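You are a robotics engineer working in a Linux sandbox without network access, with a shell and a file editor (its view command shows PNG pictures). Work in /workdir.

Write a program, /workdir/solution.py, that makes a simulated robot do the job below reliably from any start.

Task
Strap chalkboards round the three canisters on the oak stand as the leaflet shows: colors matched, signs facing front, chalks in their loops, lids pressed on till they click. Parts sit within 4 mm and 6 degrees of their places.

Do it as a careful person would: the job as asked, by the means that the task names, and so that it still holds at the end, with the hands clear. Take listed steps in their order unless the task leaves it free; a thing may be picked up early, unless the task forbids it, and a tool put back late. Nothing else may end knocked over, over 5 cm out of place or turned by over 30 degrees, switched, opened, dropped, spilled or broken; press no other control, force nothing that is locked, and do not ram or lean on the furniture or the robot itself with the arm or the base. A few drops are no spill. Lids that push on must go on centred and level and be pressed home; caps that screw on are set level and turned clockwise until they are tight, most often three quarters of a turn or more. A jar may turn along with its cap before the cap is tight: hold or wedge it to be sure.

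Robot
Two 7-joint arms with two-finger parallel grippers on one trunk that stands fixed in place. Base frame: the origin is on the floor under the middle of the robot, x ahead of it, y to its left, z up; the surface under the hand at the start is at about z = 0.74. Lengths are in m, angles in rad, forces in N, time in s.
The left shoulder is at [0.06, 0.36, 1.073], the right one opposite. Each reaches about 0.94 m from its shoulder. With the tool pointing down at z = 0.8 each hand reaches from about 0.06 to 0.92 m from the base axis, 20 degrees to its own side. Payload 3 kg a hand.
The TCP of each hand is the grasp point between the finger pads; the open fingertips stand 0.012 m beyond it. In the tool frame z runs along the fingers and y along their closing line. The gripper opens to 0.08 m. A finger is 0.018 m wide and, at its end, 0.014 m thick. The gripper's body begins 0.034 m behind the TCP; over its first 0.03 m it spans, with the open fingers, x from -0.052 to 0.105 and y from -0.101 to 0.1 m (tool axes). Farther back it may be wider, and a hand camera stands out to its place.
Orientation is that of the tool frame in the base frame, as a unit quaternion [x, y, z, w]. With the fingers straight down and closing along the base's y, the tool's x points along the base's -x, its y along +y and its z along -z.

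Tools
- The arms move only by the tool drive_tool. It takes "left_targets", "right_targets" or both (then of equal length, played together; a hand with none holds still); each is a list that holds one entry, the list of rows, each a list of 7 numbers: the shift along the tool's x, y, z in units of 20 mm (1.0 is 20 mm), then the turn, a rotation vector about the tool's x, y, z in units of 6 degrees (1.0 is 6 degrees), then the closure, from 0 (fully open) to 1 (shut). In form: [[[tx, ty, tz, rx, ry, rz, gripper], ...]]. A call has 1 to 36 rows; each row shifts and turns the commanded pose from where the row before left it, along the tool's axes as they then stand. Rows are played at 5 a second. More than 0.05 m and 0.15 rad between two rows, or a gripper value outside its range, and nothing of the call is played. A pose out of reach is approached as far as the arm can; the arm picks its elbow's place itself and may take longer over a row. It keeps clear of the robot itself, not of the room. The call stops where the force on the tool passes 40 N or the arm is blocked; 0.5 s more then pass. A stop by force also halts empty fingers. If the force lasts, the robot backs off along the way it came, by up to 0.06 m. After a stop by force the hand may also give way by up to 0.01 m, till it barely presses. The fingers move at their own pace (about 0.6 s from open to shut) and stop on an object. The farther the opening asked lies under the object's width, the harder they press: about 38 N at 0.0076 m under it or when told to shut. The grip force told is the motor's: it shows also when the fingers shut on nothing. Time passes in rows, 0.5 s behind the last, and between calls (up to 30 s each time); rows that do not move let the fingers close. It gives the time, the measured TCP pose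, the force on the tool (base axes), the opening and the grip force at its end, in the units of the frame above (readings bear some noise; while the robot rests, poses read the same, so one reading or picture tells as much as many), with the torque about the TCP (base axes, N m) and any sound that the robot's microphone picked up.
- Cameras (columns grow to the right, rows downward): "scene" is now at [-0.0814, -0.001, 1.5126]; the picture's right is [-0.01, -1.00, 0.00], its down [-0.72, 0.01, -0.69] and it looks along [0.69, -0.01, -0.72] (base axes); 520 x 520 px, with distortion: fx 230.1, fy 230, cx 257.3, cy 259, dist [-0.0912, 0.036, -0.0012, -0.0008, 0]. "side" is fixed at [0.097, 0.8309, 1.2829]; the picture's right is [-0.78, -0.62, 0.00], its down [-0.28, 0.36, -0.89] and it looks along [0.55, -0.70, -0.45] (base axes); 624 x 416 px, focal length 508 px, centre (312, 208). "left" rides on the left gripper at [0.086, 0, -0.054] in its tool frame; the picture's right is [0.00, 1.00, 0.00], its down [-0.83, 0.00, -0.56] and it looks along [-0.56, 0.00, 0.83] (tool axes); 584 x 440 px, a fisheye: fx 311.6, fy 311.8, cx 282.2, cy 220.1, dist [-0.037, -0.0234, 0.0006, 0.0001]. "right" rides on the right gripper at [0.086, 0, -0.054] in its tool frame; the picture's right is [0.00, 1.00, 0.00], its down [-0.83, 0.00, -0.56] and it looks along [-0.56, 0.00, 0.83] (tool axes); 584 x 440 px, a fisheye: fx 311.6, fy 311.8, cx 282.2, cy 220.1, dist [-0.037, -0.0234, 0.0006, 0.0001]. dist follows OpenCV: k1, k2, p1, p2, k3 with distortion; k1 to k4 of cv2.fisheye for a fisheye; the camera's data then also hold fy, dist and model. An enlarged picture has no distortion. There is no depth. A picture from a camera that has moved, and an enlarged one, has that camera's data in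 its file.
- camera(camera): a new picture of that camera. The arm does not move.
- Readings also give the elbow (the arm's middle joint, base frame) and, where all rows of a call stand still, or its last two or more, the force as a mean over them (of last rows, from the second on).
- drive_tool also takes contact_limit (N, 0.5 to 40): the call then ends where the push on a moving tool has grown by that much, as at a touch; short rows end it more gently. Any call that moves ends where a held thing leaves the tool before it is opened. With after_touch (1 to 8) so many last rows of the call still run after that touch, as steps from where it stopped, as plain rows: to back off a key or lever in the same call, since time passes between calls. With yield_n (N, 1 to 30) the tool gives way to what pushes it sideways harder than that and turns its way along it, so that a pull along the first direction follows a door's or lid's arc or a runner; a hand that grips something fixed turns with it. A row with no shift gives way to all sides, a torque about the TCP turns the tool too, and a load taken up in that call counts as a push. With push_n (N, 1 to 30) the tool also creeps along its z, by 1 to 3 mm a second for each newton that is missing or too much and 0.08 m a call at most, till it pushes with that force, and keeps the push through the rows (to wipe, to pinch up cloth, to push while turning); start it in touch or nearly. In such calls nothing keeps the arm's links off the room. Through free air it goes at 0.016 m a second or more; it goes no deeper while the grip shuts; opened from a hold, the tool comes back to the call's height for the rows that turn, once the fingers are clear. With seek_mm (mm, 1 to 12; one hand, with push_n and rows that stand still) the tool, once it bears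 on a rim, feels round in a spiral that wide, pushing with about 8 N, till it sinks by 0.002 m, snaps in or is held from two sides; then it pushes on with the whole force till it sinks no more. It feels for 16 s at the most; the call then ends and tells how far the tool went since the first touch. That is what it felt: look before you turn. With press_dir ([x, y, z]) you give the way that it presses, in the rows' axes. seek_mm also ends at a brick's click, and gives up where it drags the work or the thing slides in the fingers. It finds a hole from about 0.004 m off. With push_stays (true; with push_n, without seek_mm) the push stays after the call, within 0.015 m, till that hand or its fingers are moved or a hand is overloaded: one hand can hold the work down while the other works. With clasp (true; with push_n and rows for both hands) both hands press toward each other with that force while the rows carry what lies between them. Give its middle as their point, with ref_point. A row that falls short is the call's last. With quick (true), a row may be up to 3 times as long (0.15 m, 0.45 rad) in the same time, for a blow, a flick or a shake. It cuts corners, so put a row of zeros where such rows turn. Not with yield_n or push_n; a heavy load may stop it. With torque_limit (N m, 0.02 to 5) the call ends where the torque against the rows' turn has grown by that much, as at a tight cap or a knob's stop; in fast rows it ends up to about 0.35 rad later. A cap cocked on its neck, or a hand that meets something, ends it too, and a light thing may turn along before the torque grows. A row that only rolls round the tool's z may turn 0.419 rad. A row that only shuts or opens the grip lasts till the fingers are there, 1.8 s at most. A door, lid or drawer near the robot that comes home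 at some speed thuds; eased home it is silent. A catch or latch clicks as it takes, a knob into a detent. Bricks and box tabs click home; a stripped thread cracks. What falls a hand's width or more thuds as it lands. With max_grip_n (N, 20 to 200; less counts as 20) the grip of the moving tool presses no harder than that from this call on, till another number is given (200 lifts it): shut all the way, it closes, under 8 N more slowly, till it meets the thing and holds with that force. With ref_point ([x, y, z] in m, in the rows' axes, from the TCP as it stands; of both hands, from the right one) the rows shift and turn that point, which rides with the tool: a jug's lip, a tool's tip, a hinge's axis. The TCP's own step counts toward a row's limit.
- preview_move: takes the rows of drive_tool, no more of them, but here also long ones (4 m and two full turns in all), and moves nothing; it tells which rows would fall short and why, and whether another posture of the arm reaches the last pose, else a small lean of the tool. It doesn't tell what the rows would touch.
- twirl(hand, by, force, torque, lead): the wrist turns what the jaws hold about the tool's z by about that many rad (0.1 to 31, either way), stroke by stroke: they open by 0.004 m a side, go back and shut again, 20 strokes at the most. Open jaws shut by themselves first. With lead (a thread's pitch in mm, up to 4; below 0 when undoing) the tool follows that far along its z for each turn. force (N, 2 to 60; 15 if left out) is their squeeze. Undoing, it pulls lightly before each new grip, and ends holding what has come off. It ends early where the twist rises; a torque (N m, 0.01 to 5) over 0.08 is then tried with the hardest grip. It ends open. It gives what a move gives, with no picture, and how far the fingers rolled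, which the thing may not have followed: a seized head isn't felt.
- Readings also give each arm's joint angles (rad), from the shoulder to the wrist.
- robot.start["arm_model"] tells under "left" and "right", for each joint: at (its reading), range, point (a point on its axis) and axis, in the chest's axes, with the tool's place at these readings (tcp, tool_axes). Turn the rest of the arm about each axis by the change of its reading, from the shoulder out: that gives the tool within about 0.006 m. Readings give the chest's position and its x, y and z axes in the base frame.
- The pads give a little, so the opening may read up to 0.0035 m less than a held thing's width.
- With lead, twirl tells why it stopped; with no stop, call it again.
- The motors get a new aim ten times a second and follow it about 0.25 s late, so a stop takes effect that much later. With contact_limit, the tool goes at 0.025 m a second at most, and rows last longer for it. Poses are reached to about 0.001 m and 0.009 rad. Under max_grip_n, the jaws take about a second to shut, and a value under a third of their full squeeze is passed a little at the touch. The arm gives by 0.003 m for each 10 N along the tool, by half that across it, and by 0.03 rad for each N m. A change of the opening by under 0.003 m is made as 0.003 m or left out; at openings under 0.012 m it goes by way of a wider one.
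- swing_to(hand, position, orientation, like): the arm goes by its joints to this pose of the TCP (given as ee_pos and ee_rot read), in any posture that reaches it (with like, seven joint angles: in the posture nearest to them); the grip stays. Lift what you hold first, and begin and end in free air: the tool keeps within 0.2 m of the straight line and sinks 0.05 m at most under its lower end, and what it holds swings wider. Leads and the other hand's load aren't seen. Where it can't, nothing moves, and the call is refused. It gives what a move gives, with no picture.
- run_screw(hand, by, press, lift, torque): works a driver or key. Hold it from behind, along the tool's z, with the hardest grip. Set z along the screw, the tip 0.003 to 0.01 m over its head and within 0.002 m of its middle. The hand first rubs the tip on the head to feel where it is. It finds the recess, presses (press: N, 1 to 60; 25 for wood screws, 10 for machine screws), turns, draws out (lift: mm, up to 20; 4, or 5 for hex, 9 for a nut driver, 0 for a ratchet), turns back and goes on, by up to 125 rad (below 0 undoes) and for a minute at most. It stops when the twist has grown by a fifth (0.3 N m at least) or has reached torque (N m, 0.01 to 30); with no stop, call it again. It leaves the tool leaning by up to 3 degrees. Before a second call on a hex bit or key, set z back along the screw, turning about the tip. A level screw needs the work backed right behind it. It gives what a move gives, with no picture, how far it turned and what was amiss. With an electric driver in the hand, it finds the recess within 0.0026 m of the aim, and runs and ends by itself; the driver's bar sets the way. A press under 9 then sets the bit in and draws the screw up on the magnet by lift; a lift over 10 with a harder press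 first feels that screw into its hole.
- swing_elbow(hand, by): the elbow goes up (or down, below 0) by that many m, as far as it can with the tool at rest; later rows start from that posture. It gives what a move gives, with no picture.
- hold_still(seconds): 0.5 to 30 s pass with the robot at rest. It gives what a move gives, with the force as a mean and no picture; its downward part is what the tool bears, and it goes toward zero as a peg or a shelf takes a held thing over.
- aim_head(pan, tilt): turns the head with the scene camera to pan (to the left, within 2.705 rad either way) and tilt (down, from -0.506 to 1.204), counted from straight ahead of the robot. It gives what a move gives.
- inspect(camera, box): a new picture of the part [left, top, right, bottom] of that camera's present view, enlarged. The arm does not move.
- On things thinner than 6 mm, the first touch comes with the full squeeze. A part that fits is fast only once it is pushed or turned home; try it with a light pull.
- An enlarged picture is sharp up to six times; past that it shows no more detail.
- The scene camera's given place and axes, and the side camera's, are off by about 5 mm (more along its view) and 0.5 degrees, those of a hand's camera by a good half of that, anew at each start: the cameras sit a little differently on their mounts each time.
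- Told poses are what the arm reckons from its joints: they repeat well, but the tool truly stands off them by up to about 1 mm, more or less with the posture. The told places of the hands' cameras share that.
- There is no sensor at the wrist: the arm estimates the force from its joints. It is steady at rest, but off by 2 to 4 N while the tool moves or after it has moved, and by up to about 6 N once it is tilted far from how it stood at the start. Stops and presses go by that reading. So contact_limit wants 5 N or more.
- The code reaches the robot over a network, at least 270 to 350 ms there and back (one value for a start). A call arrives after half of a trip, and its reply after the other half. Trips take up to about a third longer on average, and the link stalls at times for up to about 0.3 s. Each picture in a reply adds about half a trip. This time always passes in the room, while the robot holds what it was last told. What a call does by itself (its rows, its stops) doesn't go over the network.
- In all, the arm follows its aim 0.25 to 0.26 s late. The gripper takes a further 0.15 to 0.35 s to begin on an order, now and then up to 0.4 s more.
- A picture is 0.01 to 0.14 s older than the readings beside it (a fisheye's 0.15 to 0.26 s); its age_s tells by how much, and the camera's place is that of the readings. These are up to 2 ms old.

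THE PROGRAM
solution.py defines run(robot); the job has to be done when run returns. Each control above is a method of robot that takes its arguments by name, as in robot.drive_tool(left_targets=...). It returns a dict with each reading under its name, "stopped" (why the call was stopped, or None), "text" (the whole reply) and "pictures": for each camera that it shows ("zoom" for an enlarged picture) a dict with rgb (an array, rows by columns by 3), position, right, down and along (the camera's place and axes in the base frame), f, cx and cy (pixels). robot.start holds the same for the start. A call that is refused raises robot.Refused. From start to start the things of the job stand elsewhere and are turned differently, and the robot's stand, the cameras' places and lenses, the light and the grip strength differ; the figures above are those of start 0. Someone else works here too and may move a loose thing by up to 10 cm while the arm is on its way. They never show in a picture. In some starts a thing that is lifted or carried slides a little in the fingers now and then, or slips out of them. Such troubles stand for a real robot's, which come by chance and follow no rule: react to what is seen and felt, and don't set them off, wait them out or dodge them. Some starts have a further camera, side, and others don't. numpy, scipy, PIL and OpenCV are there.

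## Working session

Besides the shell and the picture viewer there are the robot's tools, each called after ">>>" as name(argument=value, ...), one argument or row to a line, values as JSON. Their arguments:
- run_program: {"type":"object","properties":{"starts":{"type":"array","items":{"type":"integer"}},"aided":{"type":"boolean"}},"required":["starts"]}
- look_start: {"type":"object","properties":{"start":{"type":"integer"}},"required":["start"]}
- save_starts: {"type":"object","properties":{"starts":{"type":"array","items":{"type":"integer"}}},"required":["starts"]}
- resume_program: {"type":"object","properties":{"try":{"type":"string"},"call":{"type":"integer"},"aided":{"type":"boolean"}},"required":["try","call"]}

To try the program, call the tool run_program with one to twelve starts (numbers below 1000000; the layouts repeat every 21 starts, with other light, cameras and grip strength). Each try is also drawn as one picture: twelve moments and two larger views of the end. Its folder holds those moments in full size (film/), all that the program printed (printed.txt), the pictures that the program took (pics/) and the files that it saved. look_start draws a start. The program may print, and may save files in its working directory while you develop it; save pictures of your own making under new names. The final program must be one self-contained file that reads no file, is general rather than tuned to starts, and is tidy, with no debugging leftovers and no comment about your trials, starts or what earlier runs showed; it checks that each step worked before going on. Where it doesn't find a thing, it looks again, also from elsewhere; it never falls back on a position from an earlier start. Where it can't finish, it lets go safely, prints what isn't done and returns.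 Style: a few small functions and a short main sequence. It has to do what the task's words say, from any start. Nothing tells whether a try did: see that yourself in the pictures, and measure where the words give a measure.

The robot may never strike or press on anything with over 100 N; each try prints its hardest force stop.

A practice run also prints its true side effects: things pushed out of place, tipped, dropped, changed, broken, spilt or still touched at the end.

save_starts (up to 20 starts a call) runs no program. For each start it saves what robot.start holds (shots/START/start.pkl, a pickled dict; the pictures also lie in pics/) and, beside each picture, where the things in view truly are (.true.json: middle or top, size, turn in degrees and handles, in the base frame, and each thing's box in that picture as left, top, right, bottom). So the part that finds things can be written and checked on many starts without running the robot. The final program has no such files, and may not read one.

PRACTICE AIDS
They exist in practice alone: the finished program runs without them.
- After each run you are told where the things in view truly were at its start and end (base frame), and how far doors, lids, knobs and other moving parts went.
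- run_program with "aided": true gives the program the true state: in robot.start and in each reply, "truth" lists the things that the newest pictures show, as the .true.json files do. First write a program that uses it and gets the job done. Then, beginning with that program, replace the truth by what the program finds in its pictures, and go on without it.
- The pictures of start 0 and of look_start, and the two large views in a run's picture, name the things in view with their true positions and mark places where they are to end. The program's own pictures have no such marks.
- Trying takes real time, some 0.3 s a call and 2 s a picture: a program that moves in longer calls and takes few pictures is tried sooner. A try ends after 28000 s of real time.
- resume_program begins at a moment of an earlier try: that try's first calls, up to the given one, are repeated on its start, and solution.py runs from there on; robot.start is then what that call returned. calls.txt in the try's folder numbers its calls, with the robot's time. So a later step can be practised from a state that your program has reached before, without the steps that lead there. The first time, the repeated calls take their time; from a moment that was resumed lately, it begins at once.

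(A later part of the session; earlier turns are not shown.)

>>> run_program(
  starts=[3,5,10,11,14,15,16,17,18,19,22,38],
  aided=true,
)

```text
start 3: the program ran to its end; ended at 767 s after 427 calls; force stops 0; side effects: none; picture: runs/014_start3/film.png
truly, at the start (base frame, m): oak stand middle [0.735, -0.014, 0.758], turned -98.0 degrees; green enamel canister middle [0.654, 0.254, 0.785], turned -94.0 degrees; leather strap middle [0.827, -0.296, 0.749], turned -97.0 degrees; green bordered chalkboard middle [0.569, -0.083, 0.8], turned -79.0 degrees; yellow chalk middle [0.523, -0.237, 0.776], turned -106.0 degrees; pink enamel canister middle [0.768, 0.249, 0.785], turned -97.0 degrees; leather strap middle [0.696, -0.313, 0.749], turned -104.0 degrees; pink bordered chalkboard middle [0.53, 0.124, 0.8], turned -79.0 degrees; yellow chalk middle [0.512, -0.275, 0.776], turned -106.0 degrees; blue enamel canister middle [0.529, 0.246, 0.785], turned -84.0 degrees; leather strap middle [0.541, -0.448, 0.749], turned -90.0 degrees; blue bordered chalkboard middle [0.549, 0.02, 0.8], turned -79.0 degrees; yellow chalk middle [0.501, -0.313, 0.776], turned -106.0 degrees; green knobbed lid middle [0.801, 0.397, 0.758], turned -22.0 degrees; pink knobbed lid middle [0.539, 0.405, 0.758], turned 117.0 degrees; blue knobbed lid middle [0.675, 0.387, 0.758], turned 36.0 degrees
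truly, at the end (base frame, m): oak stand middle [0.735, -0.014, 0.758], turned -98.0 degrees; green enamel canister middle [0.748, 0.102, 0.795], turned -105.0 degrees; leather strap middle [0.711, -0.137, 0.811], turned -97.0 degrees; green bordered chalkboard middle [0.696, 0.108, 0.82], turned -97.0 degrees; yellow chalk middle [0.742, 0.05, 0.836], turned -47.0 degrees; pink enamel canister middle [0.731, -0.014, 0.795], turned -121.0 degrees; leather strap middle [0.743, 0.094, 0.811], turned -97.0 degrees; pink bordered chalkboard middle [0.679, -0.008, 0.82], turned -98.0 degrees; yellow chalk middle [0.709, -0.182, 0.836], turned -89.0 degrees; blue enamel canister middle [0.716, -0.13, 0.795], turned -117.0 degrees; leather strap middle [0.726, -0.023, 0.811], turned -98.0 degrees; blue bordered chalkboard middle [0.664, -0.123, 0.82], turned -97.0 degrees; yellow chalk middle [0.724, -0.067, 0.836], turned -86.0 degrees; green knobbed lid middle [0.748, 0.102, 0.851], turned -23.0 degrees; pink knobbed lid middle [0.731, -0.014, 0.851], turned 91.0 degrees; blue knobbed lid middle [0.716, -0.13, 0.851], turned 45.0 degrees
[155 300] Setback: the right arm was stopped: stopped in row 5 (right hand): the held thing left the tool; the commanded pose is now the measured one
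[426 767] The set is complete.

start 5: the program ran to its end; ended at 820 s after 456 calls; force stops 0; side effects: none; picture: runs/014_start5/film.png
truly, at the start (base frame, m): oak stand middle [0.803, -0.06, 0.758], turned -89.0 degrees; green enamel canister middle [0.695, 0.189, 0.785], turned -93.0 degrees; leather strap middle [0.862, -0.342, 0.749], turned -21.0 degrees; green bordered chalkboard middle [0.646, -0.138, 0.8], turned -94.0 degrees; yellow chalk middle [0.556, -0.275, 0.776], turned -85.0 degrees; pink enamel canister middle [0.806, 0.19, 0.785], turned -90.0 degrees; leather strap middle [0.713, -0.375, 0.749], turned -109.0 degrees; pink bordered chalkboard middle [0.659, 0.072, 0.8], turned -94.0 degrees; yellow chalk middle [0.559, -0.315, 0.776], turned -85.0 degrees; blue enamel canister middle [0.585, 0.188, 0.785], turned -90.0 degrees; leather strap middle [0.613, -0.506, 0.749], turned -109.0 degrees; blue bordered chalkboard middle [0.652, -0.033, 0.8], turned -94.0 degrees; yellow chalk middle [0.562, -0.355, 0.776], turned -85.0 degrees; green knobbed lid middle [0.869, 0.349, 0.758], turned 0.0 degrees; pink knobbed lid middle [0.573, 0.31, 0.758], turned 94.0 degrees; blue knobbed lid middle [0.705, 0.316, 0.758], turned 4.0 degrees
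truly, at the end (base frame, m): oak stand middle [0.803, -0.06, 0.758], turned -89.0 degrees; green enamel canister middle [0.797, 0.056, 0.795], turned -135.0 degrees; leather strap middle [0.798, -0.185, 0.811], turned -90.0 degrees; green bordered chalkboard middle [0.744, 0.054, 0.82], turned -89.0 degrees; yellow chalk middle [0.803, -0.23, 0.836], turned -77.0 degrees; pink enamel canister middle [0.8, -0.06, 0.795], turned -88.0 degrees; leather strap middle [0.793, 0.048, 0.811], turned -89.0 degrees; pink bordered chalkboard middle [0.748, -0.059, 0.82], turned -90.0 degrees; yellow chalk middle [0.8, -0.113, 0.836], turned -104.0 degrees; blue enamel canister middle [0.802, -0.176, 0.795], turned -127.0 degrees; leather strap middle [0.797, -0.068, 0.811], turned -90.0 degrees; blue bordered chalkboard middle [0.75, -0.177, 0.82], turned -90.0 degrees; yellow chalk middle [0.797, 0.003, 0.836], turned -101.0 degrees; green knobbed lid middle [0.797, 0.056, 0.851], turned -35.0 degrees; pink knobbed lid middle [0.8, -0.06, 0.851], turned 114.0 degrees; blue knobbed lid middle [0.802, -0.176, 0.851], turned -17.0 degrees
[455 820] The set is complete.

start 10: the program ran to its end; ended at 872 s after 471 calls; force stops 0; side effects: none; picture: runs/014_start10/film.png
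truly, at the start (base frame, m): oak stand middle [0.813, -0.048, 0.758], turned -88.0 degrees; green enamel canister middle [0.691, 0.239, 0.785], turned -93.0 degrees; leather strap middle [0.907, -0.316, 0.749], turned -82.0 degrees; green bordered chalkboard middle [0.622, -0.086, 0.8], turned -90.0 degrees; yellow chalk middle [0.557, -0.195, 0.776], turned -71.0 degrees; pink enamel canister middle [0.86, 0.25, 0.785], turned -103.0 degrees; leather strap middle [0.74, -0.318, 0.749], turned -102.0 degrees; pink bordered chalkboard middle [0.621, 0.124, 0.8], turned -90.0 degrees; yellow chalk middle [0.57, -0.233, 0.776], turned -71.0 degrees; blue enamel canister middle [0.565, 0.251, 0.785], turned -91.0 degrees; leather strap middle [0.673, -0.459, 0.749], turned -104.0 degrees; blue bordered chalkboard middle [0.621, 0.019, 0.8], turned -90.0 degrees; yellow chalk middle [0.584, -0.271, 0.776], turned -71.0 degrees; green knobbed lid middle [0.826, 0.408, 0.758], turned 24.0 degrees; pink knobbed lid middle [0.583, 0.391, 0.758], turned -9.0 degrees; blue knobbed lid middle [0.708, 0.395, 0.758], turned -9.0 degrees
truly, at the end (base frame, m): oak stand middle [0.813, -0.048, 0.758], turned -88.0 degrees; green enamel canister middle [0.805, 0.069, 0.795], turned -138.0 degrees; leather strap middle [0.809, -0.172, 0.811], turned -88.0 degrees; green bordered chalkboard middle [0.754, 0.068, 0.82], turned -88.0 degrees; yellow chalk middle [0.807, 0.017, 0.836], turned 9.0 degrees; pink enamel canister middle [0.809, -0.049, 0.795], turned -117.0 degrees; leather strap middle [0.802, 0.061, 0.811], turned -88.0 degrees; pink bordered chalkboard middle [0.757, -0.051, 0.82], turned -88.0 degrees; yellow chalk middle [0.815, -0.217, 0.836], turned -79.0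 degrees; blue enamel canister middle [0.812, -0.164, 0.795], turned -145.0 degrees; leather strap middle [0.806, -0.057, 0.811], turned -88.0 degrees; blue bordered chalkboard middle [0.76, -0.167, 0.82], turned -88.0 degrees; yellow chalk middle [0.81, -0.101, 0.836], turned -90.0 degrees; green knobbed lid middle [0.805, 0.069, 0.851], turned 17.0 degrees; pink knobbed lid middle [0.809, -0.049, 0.851], turned 3.0 degrees; blue knobbed lid middle [0.812, -0.164, 0.851], turned -6.0 degrees
[276 525] Setback: the left arm was stopped: stopped in row 6 (left hand): the held thing left the tool; the commanded pose is now the measured one
[350 657] Setback: the fingers did not get the lid (blue)
[470 872] The set is complete.

start 11: the program ran to its end; ended at 856 s after 474 calls; force stops 0; side effects: none; picture: runs/014_start11/film.png
truly, at the start (base frame, m): oak stand middle [0.767, -0.117, 0.758], turned -91.0 degrees; green enamel canister middle [0.642, 0.146, 0.785], turned -94.0 degrees; leather strap middle [0.843, -0.447, 0.749], turned 68.0 degrees; green bordered chalkboard middle [0.595, -0.195, 0.8], turned -93.0 degrees; yellow chalk middle [0.499, -0.299, 0.776], turned -81.0 degrees; pink enamel canister middle [0.795, 0.142, 0.785], turned -89.0 degrees; leather strap middle [0.629, -0.388, 0.749], turned -103.0 degrees; pink bordered chalkboard middle [0.605, 0.015, 0.8], turned -93.0 degrees; yellow chalk middle [0.505, -0.338, 0.776], turned -81.0 degrees; blue enamel canister middle [0.519, 0.147, 0.785], turned -97.0 degrees; leather strap middle [0.567, -0.562, 0.749], turned -53.0 degrees; blue bordered chalkboard middle [0.6, -0.09, 0.8], turned -93.0 degrees; yellow chalk middle [0.511, -0.378, 0.776], turned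 -81.0 degrees; green knobbed lid middle [0.819, 0.274, 0.758], turned -28.0 degrees; pink knobbed lid middle [0.539, 0.311, 0.758], turned 22.0 degrees; blue knobbed lid middle [0.666, 0.265, 0.758], turned 19.0 degrees
truly, at the end (base frame, m): oak stand middle [0.768, -0.117, 0.758], turned -91.0 degrees; green enamel canister middle [0.766, -0.001, 0.795], turned -76.0 degrees; leather strap middle [0.758, -0.243, 0.811], turned -91.0 degrees; green bordered chalkboard middle [0.714, -0.001, 0.82], turned -90.0 degrees; yellow chalk middle [0.761, -0.288, 0.836], turned -85.0 degrees; pink enamel canister middle [0.763, -0.117, 0.795], turned -102.0 degrees; leather strap middle [0.763, -0.009, 0.811], turned -90.0 degrees; pink bordered chalkboard middle [0.711, -0.115, 0.82], turned -93.0 degrees; yellow chalk middle [0.76, -0.169, 0.836], turned -70.0 degrees; blue enamel canister middle [0.763, -0.234, 0.795], turned -128.0 degrees; leather strap middle [0.759, -0.125, 0.811], turned -93.0 degrees; blue bordered chalkboard middle [0.71, -0.234, 0.82], turned -91.0 degrees; yellow chalk middle [0.766, -0.054, 0.836], turned -48.0 degrees; green knobbed lid middle [0.766, -0.001, 0.851], turned -16.0 degrees; pink knobbed lid middle [0.763, -0.117, 0.851], turned 22.0 degrees; blue knobbed lid middle [0.763, -0.234, 0.851], turned -31.0 degrees
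[178 347] Setback: the strap (blue) is not where it was seen
[472 855] The set is complete.

start 14: the program ran to its end; ended at 1011 s after 517 calls; force stops 0; side effects: none; picture: runs/014_start14/film.png
truly, at the start (base frame, m): oak stand middle [0.776, -0.023, 0.758], turned -87.0 degrees; green enamel canister middle [0.705, 0.238, 0.785], turned -90.0 degrees; leather strap middle [0.876, -0.305, 0.749], turned -120.0 degrees; green bordered chalkboard middle [0.594, -0.09, 0.8], turned -90.0 degrees; yellow chalk middle [0.551, -0.225, 0.776], turned -82.0 degrees; pink enamel canister middle [0.833, 0.262, 0.785], turned -88.0 degrees; leather strap middle [0.725, -0.303, 0.749], turned -82.0 degrees; pink bordered chalkboard middle [0.594, 0.12, 0.8], turned -90.0 degrees; yellow chalk middle [0.556, -0.265, 0.776], turned -82.0 degrees; blue enamel canister middle [0.569, 0.244, 0.785], turned 112.0 degrees; leather strap middle [0.67, -0.455, 0.749], turned -106.0 degrees; blue bordered chalkboard middle [0.594, 0.015, 0.8], turned -90.0 degrees; yellow chalk middle [0.562, -0.305, 0.776], turned -82.0 degrees; green knobbed lid middle [0.845, 0.378, 0.758], turned -16.0 degrees; pink knobbed lid middle [0.569, 0.389, 0.758], turned -3.0 degrees; blue knobbed lid middle [0.707, 0.383, 0.758], turned 18.0 degrees
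truly, at the end (base frame, m): oak stand middle [0.776, -0.023, 0.758], turned -87.0 degrees; green enamel canister middle [0.768, 0.093, 0.795], turned -106.0 degrees; leather strap middle [0.774, -0.148, 0.811], turned -88.0 degrees; green bordered chalkboard middle [0.716, 0.091, 0.82], turned -88.0 degrees; yellow chalk middle [0.771, 0.041, 0.836], turned -16.0 degrees; pink enamel canister middle [0.773, -0.023, 0.795], turned -101.0 degrees; leather strap middle [0.77, -0.032, 0.811], turned -88.0 degrees; pink bordered chalkboard middle [0.721, -0.026, 0.82], turned -88.0 degrees; yellow chalk middle [0.78, -0.193, 0.836], turned -72.0 degrees; blue enamel canister middle [0.778, -0.139, 0.795], turned 44.0 degrees; leather strap middle [0.765, 0.085, 0.811], turned -88.0 degrees; blue bordered chalkboard middle [0.726, -0.143, 0.82], turned -88.0 degrees; yellow chalk middle [0.776, -0.076, 0.836], turned -69.0 degrees; green knobbed lid middle [0.768, 0.093, 0.851], turned -80.0 degrees; pink knobbed lid middle [0.773, -0.023, 0.851], turned 13.0 degrees; blue knobbed lid middle [0.71, 0.384, 0.758], turned 16.0 degrees
[325 638] Setback: the left arm fell short
[335 661] Setback: the lid (blue) would not go into its place
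[353 693] Setback: the left arm fell short
[360 712] Setback: the lid (blue) would not go into its place
[379 747] Setback: the left arm fell short
[388 769] Setback: the lid (blue) would not go into its place
[405 800] Setback: the left arm fell short
[414 822] Setback: the lid (blue) would not go into its place
[430 852] Setback: the left arm fell short
[440 875] Setback: the lid (blue) would not go into its place
[516 1010] Not done: lid (blue)

start 15: the program ran to its end; ended at 158 s after 66 calls; force stops 0; side effects: none; picture: runs/014_start15/film.png
truly, at the start (base frame, m): oak stand middle [0.752, -0.094, 0.758], turned -89.0 degrees; green enamel canister middle [0.695, 0.2, 0.785], turned -97.0 degrees; leather strap middle [0.818, -0.405, 0.749], turned -90.0 degrees; green bordered chalkboard middle [0.642, -0.134, 0.8], turned -90.0 degrees; yellow chalk middle [0.544, -0.164, 0.776], turned -84.0 degrees; pink enamel canister middle [0.82, 0.206, 0.785], turned -88.0 degrees; leather strap middle [0.671, -0.362, 0.749], turned -93.0 degrees; pink bordered chalkboard middle [0.642, 0.076, 0.8], turned -90.0 degrees; yellow chalk middle [0.548, -0.204, 0.776], turned -84.0 degrees; blue enamel canister middle [0.579, 0.202, 0.785], turned -96.0 degrees; leather strap middle [0.674, -0.533, 0.749], turned -103.0 degrees; blue bordered chalkboard middle [0.642, -0.029, 0.8], turned -90.0 degrees; yellow chalk middle [0.553, -0.244, 0.776], turned -84.0 degrees; green knobbed lid middle [0.839, 0.356, 0.758], turned 17.0 degrees; pink knobbed lid middle [0.588, 0.324, 0.758], turned 25.0 degrees; blue knobbed lid middle [0.71, 0.354, 0.758], turned 6.0 degrees
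truly, at the end (base frame, m): oak stand middle [0.752, -0.094, 0.758], turned -89.0 degrees; green enamel canister middle [0.695, 0.2, 0.785], turned -97.0 degrees; leather strap middle [0.818, -0.405, 0.749], turned -90.0 degrees; green bordered chalkboard middle [0.642, -0.134, 0.8], turned -90.0 degrees; yellow chalk middle [0.544, -0.164, 0.776], turned -84.0 degrees; pink enamel canister middle [0.82, 0.206, 0.785], turned -88.0 degrees; leather strap middle [0.614, -0.403, 0.749], turned -92.0 degrees; pink bordered chalkboard middle [0.642, 0.076, 0.8], turned -90.0 degrees; yellow chalk middle [0.548, -0.204, 0.776], turned -84.0 degrees; blue enamel canister middle [0.579, 0.202, 0.785], turned -96.0 degrees; leather strap middle [0.674, -0.533, 0.749], turned -103.0 degrees; blue bordered chalkboard middle [0.642, -0.029, 0.8], turned -90.0 degrees; yellow chalk middle [0.553, -0.244, 0.776], turned -84.0 degrees; green knobbed lid middle [0.839, 0.356, 0.758], turned 17.0 degrees; pink knobbed lid middle [0.588, 0.324, 0.758], turned 25.0 degrees; blue knobbed lid middle [0.71, 0.354, 0.758], turned 6.0 degrees
[51 130] Setback: no hand can take the stand to its place
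[56 138] Setback: no hand can take the stand to its place
[59 138] Setback: no hand can take the stand to its place
[62 138] Setback: no hand can take the stand to its place
[65 138] Setback: no hand can take the stand to its place
[65 138] Not done: stand, canister (green), canister (pink), canister (blue), strap (green), strap (pink), strap (blue), chalkboard (green), chalkboard (pink), chalkboard (blue), lid (green), lid (pink), lid (blue), chalk (green), chalk (pink), chalk (blue)

start 16: the program ran to its end; ended at 1150 s after 607 calls; force stops 0; side effects: none; picture: runs/014_start16/film.png
truly, at the start (base frame, m): oak stand middle [0.811, -0.085, 0.758], turned -93.0 degrees; green enamel canister middle [0.705, 0.201, 0.785], turned -87.0 degrees; leather strap middle [0.823, -0.363, 0.749], turned -86.0 degrees; green bordered chalkboard middle [0.611, -0.136, 0.8], turned -95.0 degrees; yellow chalk middle [0.574, -0.273, 0.776], turned -83.0 degrees; pink enamel canister middle [0.914, 0.178, 0.785], turned -100.0 degrees; leather strap middle [0.688, -0.365, 0.749], turned -93.0 degrees; pink bordered chalkboard middle [0.628, 0.074, 0.8], turned -95.0 degrees; yellow chalk middle [0.579, -0.313, 0.776], turned -83.0 degrees; blue enamel canister middle [0.597, 0.213, 0.785], turned -91.0 degrees; leather strap middle [0.714, -0.53, 0.749], turned -73.0 degrees; blue bordered chalkboard middle [0.62, -0.031, 0.8], turned -95.0 degrees; yellow chalk middle [0.583, -0.353, 0.776], turned -83.0 degrees; green knobbed lid middle [0.81, 0.327, 0.758], turned 0.0 degrees; pink knobbed lid middle [0.587, 0.339, 0.758], turned 22.0 degrees; blue knobbed lid middle [0.702, 0.344, 0.758], turned -3.0 degrees
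truly, at the end (base frame, m): oak stand middle [0.811, -0.085, 0.758], turned -93.0 degrees; green enamel canister middle [0.815, 0.032, 0.795], turned -104.0 degrees; leather strap middle [0.81, 0.024, 0.811], turned -95.0 degrees; green bordered chalkboard middle [0.715, -0.078, 0.745], turned -103.0 degrees; yellow chalk middle [0.798, -0.254, 0.836], turned -80.0 degrees; pink enamel canister middle [0.808, -0.086, 0.795], turned -113.0 degrees; leather strap middle [0.797, -0.209, 0.811], turned -93.0 degrees; pink bordered chalkboard middle [0.756, -0.082, 0.82], turned -94.0 degrees; yellow chalk middle [0.81, -0.021, 0.836], turned -107.0 degrees; blue enamel canister middle [0.801, -0.202, 0.795], turned -149.0 degrees; leather strap middle [0.804, -0.093, 0.811], turned -94.0 degrees; blue bordered chalkboard middle [0.749, -0.199, 0.82], turned -93.0 degrees; yellow chalk middle [0.804, -0.138, 0.836], turned -89.0 degrees; green knobbed lid middle [0.815, 0.032, 0.851], turned 21.0 degrees; pink knobbed lid middle [0.588, 0.34, 0.758], turned 16.0 degrees; blue knobbed lid middle [0.801, -0.202, 0.851], turned -31.0 degrees
[154 304] Setback: the right arm was stopped: stopped in row 5 (right hand): the held thing left the tool; the commanded pose is now the measured one
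[241 463] Setback: the left arm was stopped: stopped in row 7 (left hand): the held thing left the tool; the commanded pose is now the measured one
[253 486] Setback: the chalkboard (green) is not where it was seen
[265 508] Setback: the chalkboard (green) is not where it was seen
[277 530] Setback: the chalkboard (green) is not where it was seen
[289 552] Setback: the chalkboard (green) is not where it was seen
[380 716] Setback: the left arm fell short
[390 737] Setback: the lid (pink) would not go into its place
[406 767] Setback: the left arm fell short
[416 789] Setback: the lid (pink) would not go into its place
[432 820] Setback: the left arm fell short
[442 841] Setback: the lid (pink) would not go into its place
[458 871] Setback: the left arm fell short
[468 892] Setback: the lid (pink) would not go into its place
[484 924] Setback: the left arm fell short
[492 944] Setback: the lid (pink) would not go into its place
[606 1149] Not done: chalkboard (green), lid (pink)

start 17: the program ran to its end; ended at 133 s after 61 calls; force stops 0; side effects: none; picture: runs/014_start17/film.png
truly, at the start (base frame, m): oak stand middle [0.752, -0.135, 0.758], turned 73.0 degrees; green enamel canister middle [0.695, 0.126, 0.785], turned -85.0 degrees; leather strap middle [0.841, -0.41, 0.749], turned -106.0 degrees; green bordered chalkboard middle [0.568, -0.197, 0.8], turned -85.0 degrees; yellow chalk middle [0.574, -0.343, 0.776], turned -89.0 degrees; pink enamel canister middle [0.92, 0.148, 0.785], turned -109.0 degrees; leather strap middle [0.7, -0.413, 0.749], turned -96.0 degrees; pink bordered chalkboard middle [0.551, 0.012, 0.8], turned -85.0 degrees; yellow chalk middle [0.575, -0.383, 0.776], turned -89.0 degrees; blue enamel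 canister middle [0.563, 0.138, 0.785], turned -94.0 degrees; leather strap middle [0.626, -0.57, 0.749], turned -90.0 degrees; blue bordered chalkboard middle [0.559, -0.092, 0.8], turned -85.0 degrees; yellow chalk middle [0.576, -0.423, 0.776], turned -89.0 degrees; green knobbed lid middle [0.819, 0.274, 0.758], turned 16.0 degrees; pink knobbed lid middle [0.583, 0.297, 0.758], turned -13.0 degrees; blue knobbed lid middle [0.711, 0.29, 0.758], turned 178.0 degrees
truly, at the end (base frame, m): oak stand middle [0.752, -0.135, 0.758], turned 73.0 degrees; green enamel canister middle [0.695, 0.126, 0.785], turned -85.0 degrees; leather strap middle [0.841, -0.41, 0.749], turned -106.0 degrees; green bordered chalkboard middle [0.568, -0.197, 0.8], turned -85.0 degrees; yellow chalk middle [0.574, -0.343, 0.776], turned -89.0 degrees; pink enamel canister middle [0.92, 0.148, 0.785], turned -109.0 degrees; leather strap middle [0.7, -0.413, 0.749], turned -96.0 degrees; pink bordered chalkboard middle [0.551, 0.012, 0.8], turned -85.0 degrees; yellow chalk middle [0.575, -0.383, 0.776], turned -89.0 degrees; blue enamel canister middle [0.563, 0.138, 0.785], turned -94.0 degrees; leather strap middle [0.626, -0.57, 0.749], turned -90.0 degrees; blue bordered chalkboard middle [0.559, -0.092, 0.8], turned -85.0 degrees; yellow chalk middle [0.576, -0.423, 0.776], turned -89.0 degrees; green knobbed lid middle [0.819, 0.274, 0.758], turned 16.0 degrees; pink knobbed lid middle [0.583, 0.297, 0.758], turned -13.0 degrees; blue knobbed lid middle [0.711, 0.29, 0.758], turned 178.0 degrees
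[48 98] Setback: no hand can take the stand to its place
[51 98] Setback: no hand can take the stand to its place
[54 98] Setback: no hand can take the stand to its place
[57 98] Setback: no hand can take the stand to its place
[60 98] Setback: no hand can take the stand to its place
[60 98] Not done: stand, canister (green), canister (pink), canister (blue), strap (green), strap (pink), strap (blue), chalkboard (green), chalkboard (pink), chalkboard (blue), lid (green), lid (pink), lid (blue), chalk (green), chalk (pink), chalk (blue)

start 18: the program ran to its end; ended at 135 s after 61 calls; force stops 0; side effects: none; picture: runs/014_start18/film.png
truly, at the start (base frame, m): oak stand middle [0.748, 0.036, 0.758], turned -87.0 degrees; green enamel canister middle [0.705, 0.298, 0.785], turned -98.0 degrees; leather strap middle [0.892, -0.259, 0.749], turned -100.0 degrees; green bordered chalkboard middle [0.613, -0.055, 0.8], turned -90.0 degrees; yellow chalk middle [0.551, -0.168, 0.776], turned -86.0 degrees; pink enamel canister middle [0.835, 0.309, 0.785], turned -83.0 degrees; leather strap middle [0.712, -0.253, 0.749], turned -91.0 degrees; pink bordered chalkboard middle [0.613, 0.155, 0.8], turned -90.0 degrees; yellow chalk middle [0.554, -0.207, 0.776], turned -86.0 degrees; blue enamel canister middle [0.568, 0.279, 0.785], turned -85.0 degrees; leather strap middle [0.607, -0.426, 0.749], turned -111.0 degrees; blue bordered chalkboard middle [0.613, 0.05, 0.8], turned -90.0 degrees; yellow chalk middle [0.557, -0.247, 0.776], turned -86.0 degrees; green knobbed lid middle [0.814, 0.457, 0.758], turned -14.0 degrees; pink knobbed lid middle [0.58, 0.446, 0.758], turned 0.0 degrees; blue knobbed lid middle [0.693, 0.438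, 0.758], turned 0.0 degrees
truly, at the end (base frame, m): oak stand middle [0.748, 0.036, 0.758], turned -87.0 degrees; green enamel canister middle [0.705, 0.298, 0.785], turned -98.0 degrees; leather strap middle [0.892, -0.259, 0.749], turned -100.0 degrees; green bordered chalkboard middle [0.613, -0.055, 0.8], turned -90.0 degrees; yellow chalk middle [0.551, -0.168, 0.776], turned -86.0 degrees; pink enamel canister middle [0.835, 0.309, 0.785], turned -83.0 degrees; leather strap middle [0.712, -0.253, 0.749], turned -91.0 degrees; pink bordered chalkboard middle [0.613, 0.155, 0.8], turned -90.0 degrees; yellow chalk middle [0.554, -0.207, 0.776], turned -86.0 degrees; blue enamel canister middle [0.568, 0.279, 0.785], turned -85.0 degrees; leather strap middle [0.607, -0.426, 0.749], turned -111.0 degrees; blue bordered chalkboard middle [0.613, 0.05, 0.8], turned -90.0 degrees; yellow chalk middle [0.557, -0.247, 0.776], turned -86.0 degrees; green knobbed lid middle [0.814, 0.457, 0.758], turned -14.0 degrees; pink knobbed lid middle [0.58, 0.446, 0.758], turned 0.0 degrees; blue knobbed lid middle [0.693, 0.438, 0.758], turned 0.0 degrees
[48 100] Setback: no hand can take the stand to its place
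[51 100] Setback: no hand can take the stand to its place
[54 100] Setback: no hand can take the stand to its place
[57 100] Setback: no hand can take the stand to its place
[60 100] Setback: no hand can take the stand to its place
[60 100] Not done: stand, canister (green), canister (pink), canister (blue), strap (green), strap (pink), strap (blue), chalkboard (green), chalkboard (pink), chalkboard (blue), lid (green), lid (pink), lid (blue), chalk (green), chalk (pink), chalk (blue)

start 19: the program ran to its end; ended at 793 s after 428 calls; force stops 1, the hardest at 40 N; side effects: none; picture: runs/014_start19/film.png
truly, at the start (base frame, m): oak stand middle [0.728, -0.132, 0.758], turned -89.0 degrees; green enamel canister middle [0.711, 0.144, 0.785], turned -97.0 degrees; leather strap middle [0.911, -0.407, 0.749], turned -59.0 degrees; green bordered chalkboard middle [0.609, -0.185, 0.8], turned -80.0 degrees; yellow chalk middle [0.582, -0.297, 0.776], turned -93.0 degrees; pink enamel canister middle [0.828, 0.13, 0.785], turned -90.0 degrees; leather strap middle [0.706, -0.467, 0.749], turned -97.0 degrees; pink bordered chalkboard middle [0.573, 0.022, 0.8], turned -80.0 degrees; yellow chalk middle [0.58, -0.337, 0.776], turned -93.0 degrees; blue enamel canister middle [0.571, 0.143, 0.785], turned -86.0 degrees; leather strap middle [0.594, -0.517, 0.749], turned -93.0 degrees; blue bordered chalkboard middle [0.591, -0.082, 0.8], turned -80.0 degrees; yellow chalk middle [0.577, -0.377, 0.776], turned -93.0 degrees; green knobbed lid middle [0.838, 0.268, 0.758], turned -55.0 degrees; pink knobbed lid middle [0.579, 0.282, 0.758], turned 19.0 degrees; blue knobbed lid middle [0.708, 0.269, 0.758], turned 10.0 degrees
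truly, at the end (base frame, m): oak stand middle [0.728, -0.132, 0.758], turned -89.0 degrees; green enamel canister middle [0.723, -0.016, 0.795], turned -107.0 degrees; leather strap middle [0.725, -0.255, 0.811], turned -88.0 degrees; green bordered chalkboard middle [0.67, -0.016, 0.82], turned -89.0 degrees; yellow chalk middle [0.725, -0.185, 0.836], turned -82.0 degrees; pink enamel canister middle [0.724, -0.132, 0.795], turned -143.0 degrees; leather strap middle [0.718, -0.023, 0.811], turned -89.0 degrees; pink bordered chalkboard middle [0.671, -0.134, 0.82], turned -88.0 degrees; yellow chalk middle [0.723, -0.067, 0.836], turned -64.0 degrees; blue enamel canister middle [0.728, -0.248, 0.795], turned -113.0 degrees; leather strap middle [0.72, -0.14, 0.811], turned -88.0 degrees; blue bordered chalkboard middle [0.676, -0.248, 0.82], turned -88.0 degrees; yellow chalk middle [0.731, -0.299, 0.836], turned -91.0 degrees; green knobbed lid middle [0.723, -0.016, 0.851], turned -130.0 degrees; pink knobbed lid middle [0.724, -0.132, 0.851], turned 27.0 degrees; blue knobbed lid middle [0.728, -0.248, 0.851], turned -23.0 degrees
[427 792] The set is complete.

start 22: the program ran to its end; ended at 828 s after 434 calls; force stops 0; side effects: none; picture: runs/014_start22/film.png
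truly, at the start (base frame, m): oak stand middle [0.8, 0.019, 0.758], turned -97.0 degrees; green enamel canister middle [0.715, 0.302, 0.785], turned -92.0 degrees; leather strap middle [0.932, -0.268, 0.749], turned -121.0 degrees; green bordered chalkboard middle [0.642, -0.038, 0.8], turned -95.0 degrees; yellow chalk middle [0.578, -0.149, 0.776], turned -90.0 degrees; pink enamel canister middle [0.825, 0.293, 0.785], turned -89.0 degrees; leather strap middle [0.785, -0.307, 0.749], turned -102.0 degrees; pink bordered chalkboard middle [0.66, 0.172, 0.8], turned -95.0 degrees; yellow chalk middle [0.578, -0.189, 0.776], turned -90.0 degrees; blue enamel canister middle [0.597, 0.297, 0.785], turned -106.0 degrees; leather strap middle [0.637, -0.383, 0.749], turned -102.0 degrees; blue bordered chalkboard middle [0.651, 0.067, 0.8], turned -95.0 degrees; yellow chalk middle [0.578, -0.229, 0.776], turned -90.0 degrees; green knobbed lid middle [0.854, 0.458, 0.758], turned 11.0 degrees; pink knobbed lid middle [0.59, 0.449, 0.758], turned -6.0 degrees; blue knobbed lid middle [0.718, 0.443, 0.758], turned 17.0 degrees
truly, at the end (base frame, m): oak stand middle [0.8, 0.018, 0.758], turned -97.0 degrees; green enamel canister middle [0.809, 0.135, 0.795], turned -135.0 degrees; leather strap middle [0.779, -0.105, 0.811], turned -96.0 degrees; green bordered chalkboard middle [0.758, 0.14, 0.82], turned -96.0 degrees; yellow chalk middle [0.804, 0.083, 0.836], turned -40.0 degrees; pink enamel canister middle [0.796, 0.019, 0.795], turned -100.0 degrees; leather strap middle [0.805, 0.127, 0.811], turned -96.0 degrees; pink bordered chalkboard middle [0.745, 0.025, 0.82], turned -96.0 degrees; yellow chalk middle [0.778, -0.149, 0.836], turned -95.0 degrees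; blue enamel canister middle [0.784, -0.097, 0.795], turned -129.0 degrees; leather strap middle [0.793, 0.012, 0.811], turned -96.0 degrees; blue bordered chalkboard middle [0.732, -0.091, 0.82], turned -96.0 degrees; yellow chalk middle [0.791, -0.032, 0.836], turned -109.0 degrees; green knobbed lid middle [0.809, 0.135, 0.851], turned -37.0 degrees; pink knobbed lid middle [0.796, 0.019, 0.851], turned 13.0 degrees; blue knobbed lid middle [0.784, -0.097, 0.851], turned 12.0 degrees
[166 340] Setback: the strap (pink) is not where it was seen
[433 828] The set is complete.

start 38: the program ran to its end; ended at 130 s after 61 calls; force stops 0; side effects: none; picture: runs/014_start38/film.png
truly, at the start (base frame, m): oak stand middle [0.752, -0.135, 0.758], turned 73.0 degrees; green enamel canister middle [0.695, 0.126, 0.785], turned -85.0 degrees; leather strap middle [0.841, -0.41, 0.749], turned -106.0 degrees; green bordered chalkboard middle [0.568, -0.197, 0.8], turned -85.0 degrees; yellow chalk middle [0.574, -0.343, 0.776], turned -89.0 degrees; pink enamel canister middle [0.92, 0.148, 0.785], turned -109.0 degrees; leather strap middle [0.7, -0.413, 0.749], turned -96.0 degrees; pink bordered chalkboard middle [0.551, 0.012, 0.8], turned -85.0 degrees; yellow chalk middle [0.575, -0.383, 0.776], turned -89.0 degrees; blue enamel canister middle [0.563, 0.138, 0.785], turned -94.0 degrees; leather strap middle [0.626, -0.57, 0.749], turned -90.0 degrees; blue bordered chalkboard middle [0.559, -0.092, 0.8], turned -85.0 degrees; yellow chalk middle [0.576, -0.423, 0.776], turned -89.0 degrees; green knobbed lid middle [0.819, 0.274, 0.758], turned 16.0 degrees; pink knobbed lid middle [0.583, 0.297, 0.758], turned -13.0 degrees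; blue knobbed lid middle [0.711, 0.29, 0.758], turned 178.0 degrees
truly, at the end (base frame, m): oak stand middle [0.752, -0.135, 0.758], turned 73.0 degrees; green enamel canister middle [0.695, 0.126, 0.785], turned -85.0 degrees; leather strap middle [0.841, -0.41, 0.749], turned -106.0 degrees; green bordered chalkboard middle [0.568, -0.197, 0.8], turned -85.0 degrees; yellow chalk middle [0.574, -0.343, 0.776], turned -89.0 degrees; pink enamel canister middle [0.92, 0.148, 0.785], turned -109.0 degrees; leather strap middle [0.7, -0.413, 0.749], turned -96.0 degrees; pink bordered chalkboard middle [0.551, 0.012, 0.8], turned -85.0 degrees; yellow chalk middle [0.575, -0.383, 0.776], turned -89.0 degrees; blue enamel canister middle [0.563, 0.138, 0.785], turned -94.0 degrees; leather strap middle [0.626, -0.57, 0.749], turned -90.0 degrees; blue bordered chalkboard middle [0.559, -0.092, 0.8], turned -85.0 degrees; yellow chalk middle [0.576, -0.423, 0.776], turned -89.0 degrees; green knobbed lid middle [0.819, 0.274, 0.758], turned 16.0 degrees; pink knobbed lid middle [0.583, 0.297, 0.758], turned -13.0 degrees; blue knobbed lid middle [0.711, 0.29, 0.758], turned 178.0 degrees
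[48 96] Setback: no hand can take the stand to its place
[51 96] Setback: no hand can take the stand to its place
[54 96] Setback: no hand can take the stand to its place
[57 96] Setback: no hand can take the stand to its place
[60 96] Setback: no hand can take the stand to its place
[60 96] Not done: stand, canister (green), canister (pink), canister (blue), strap (green), strap (pink), strap (blue), chalkboard (green), chalkboard (pink), chalkboard (blue), lid (green), lid (pink), lid (blue), chalk (green), chalk (pink), chalk (blue)
```

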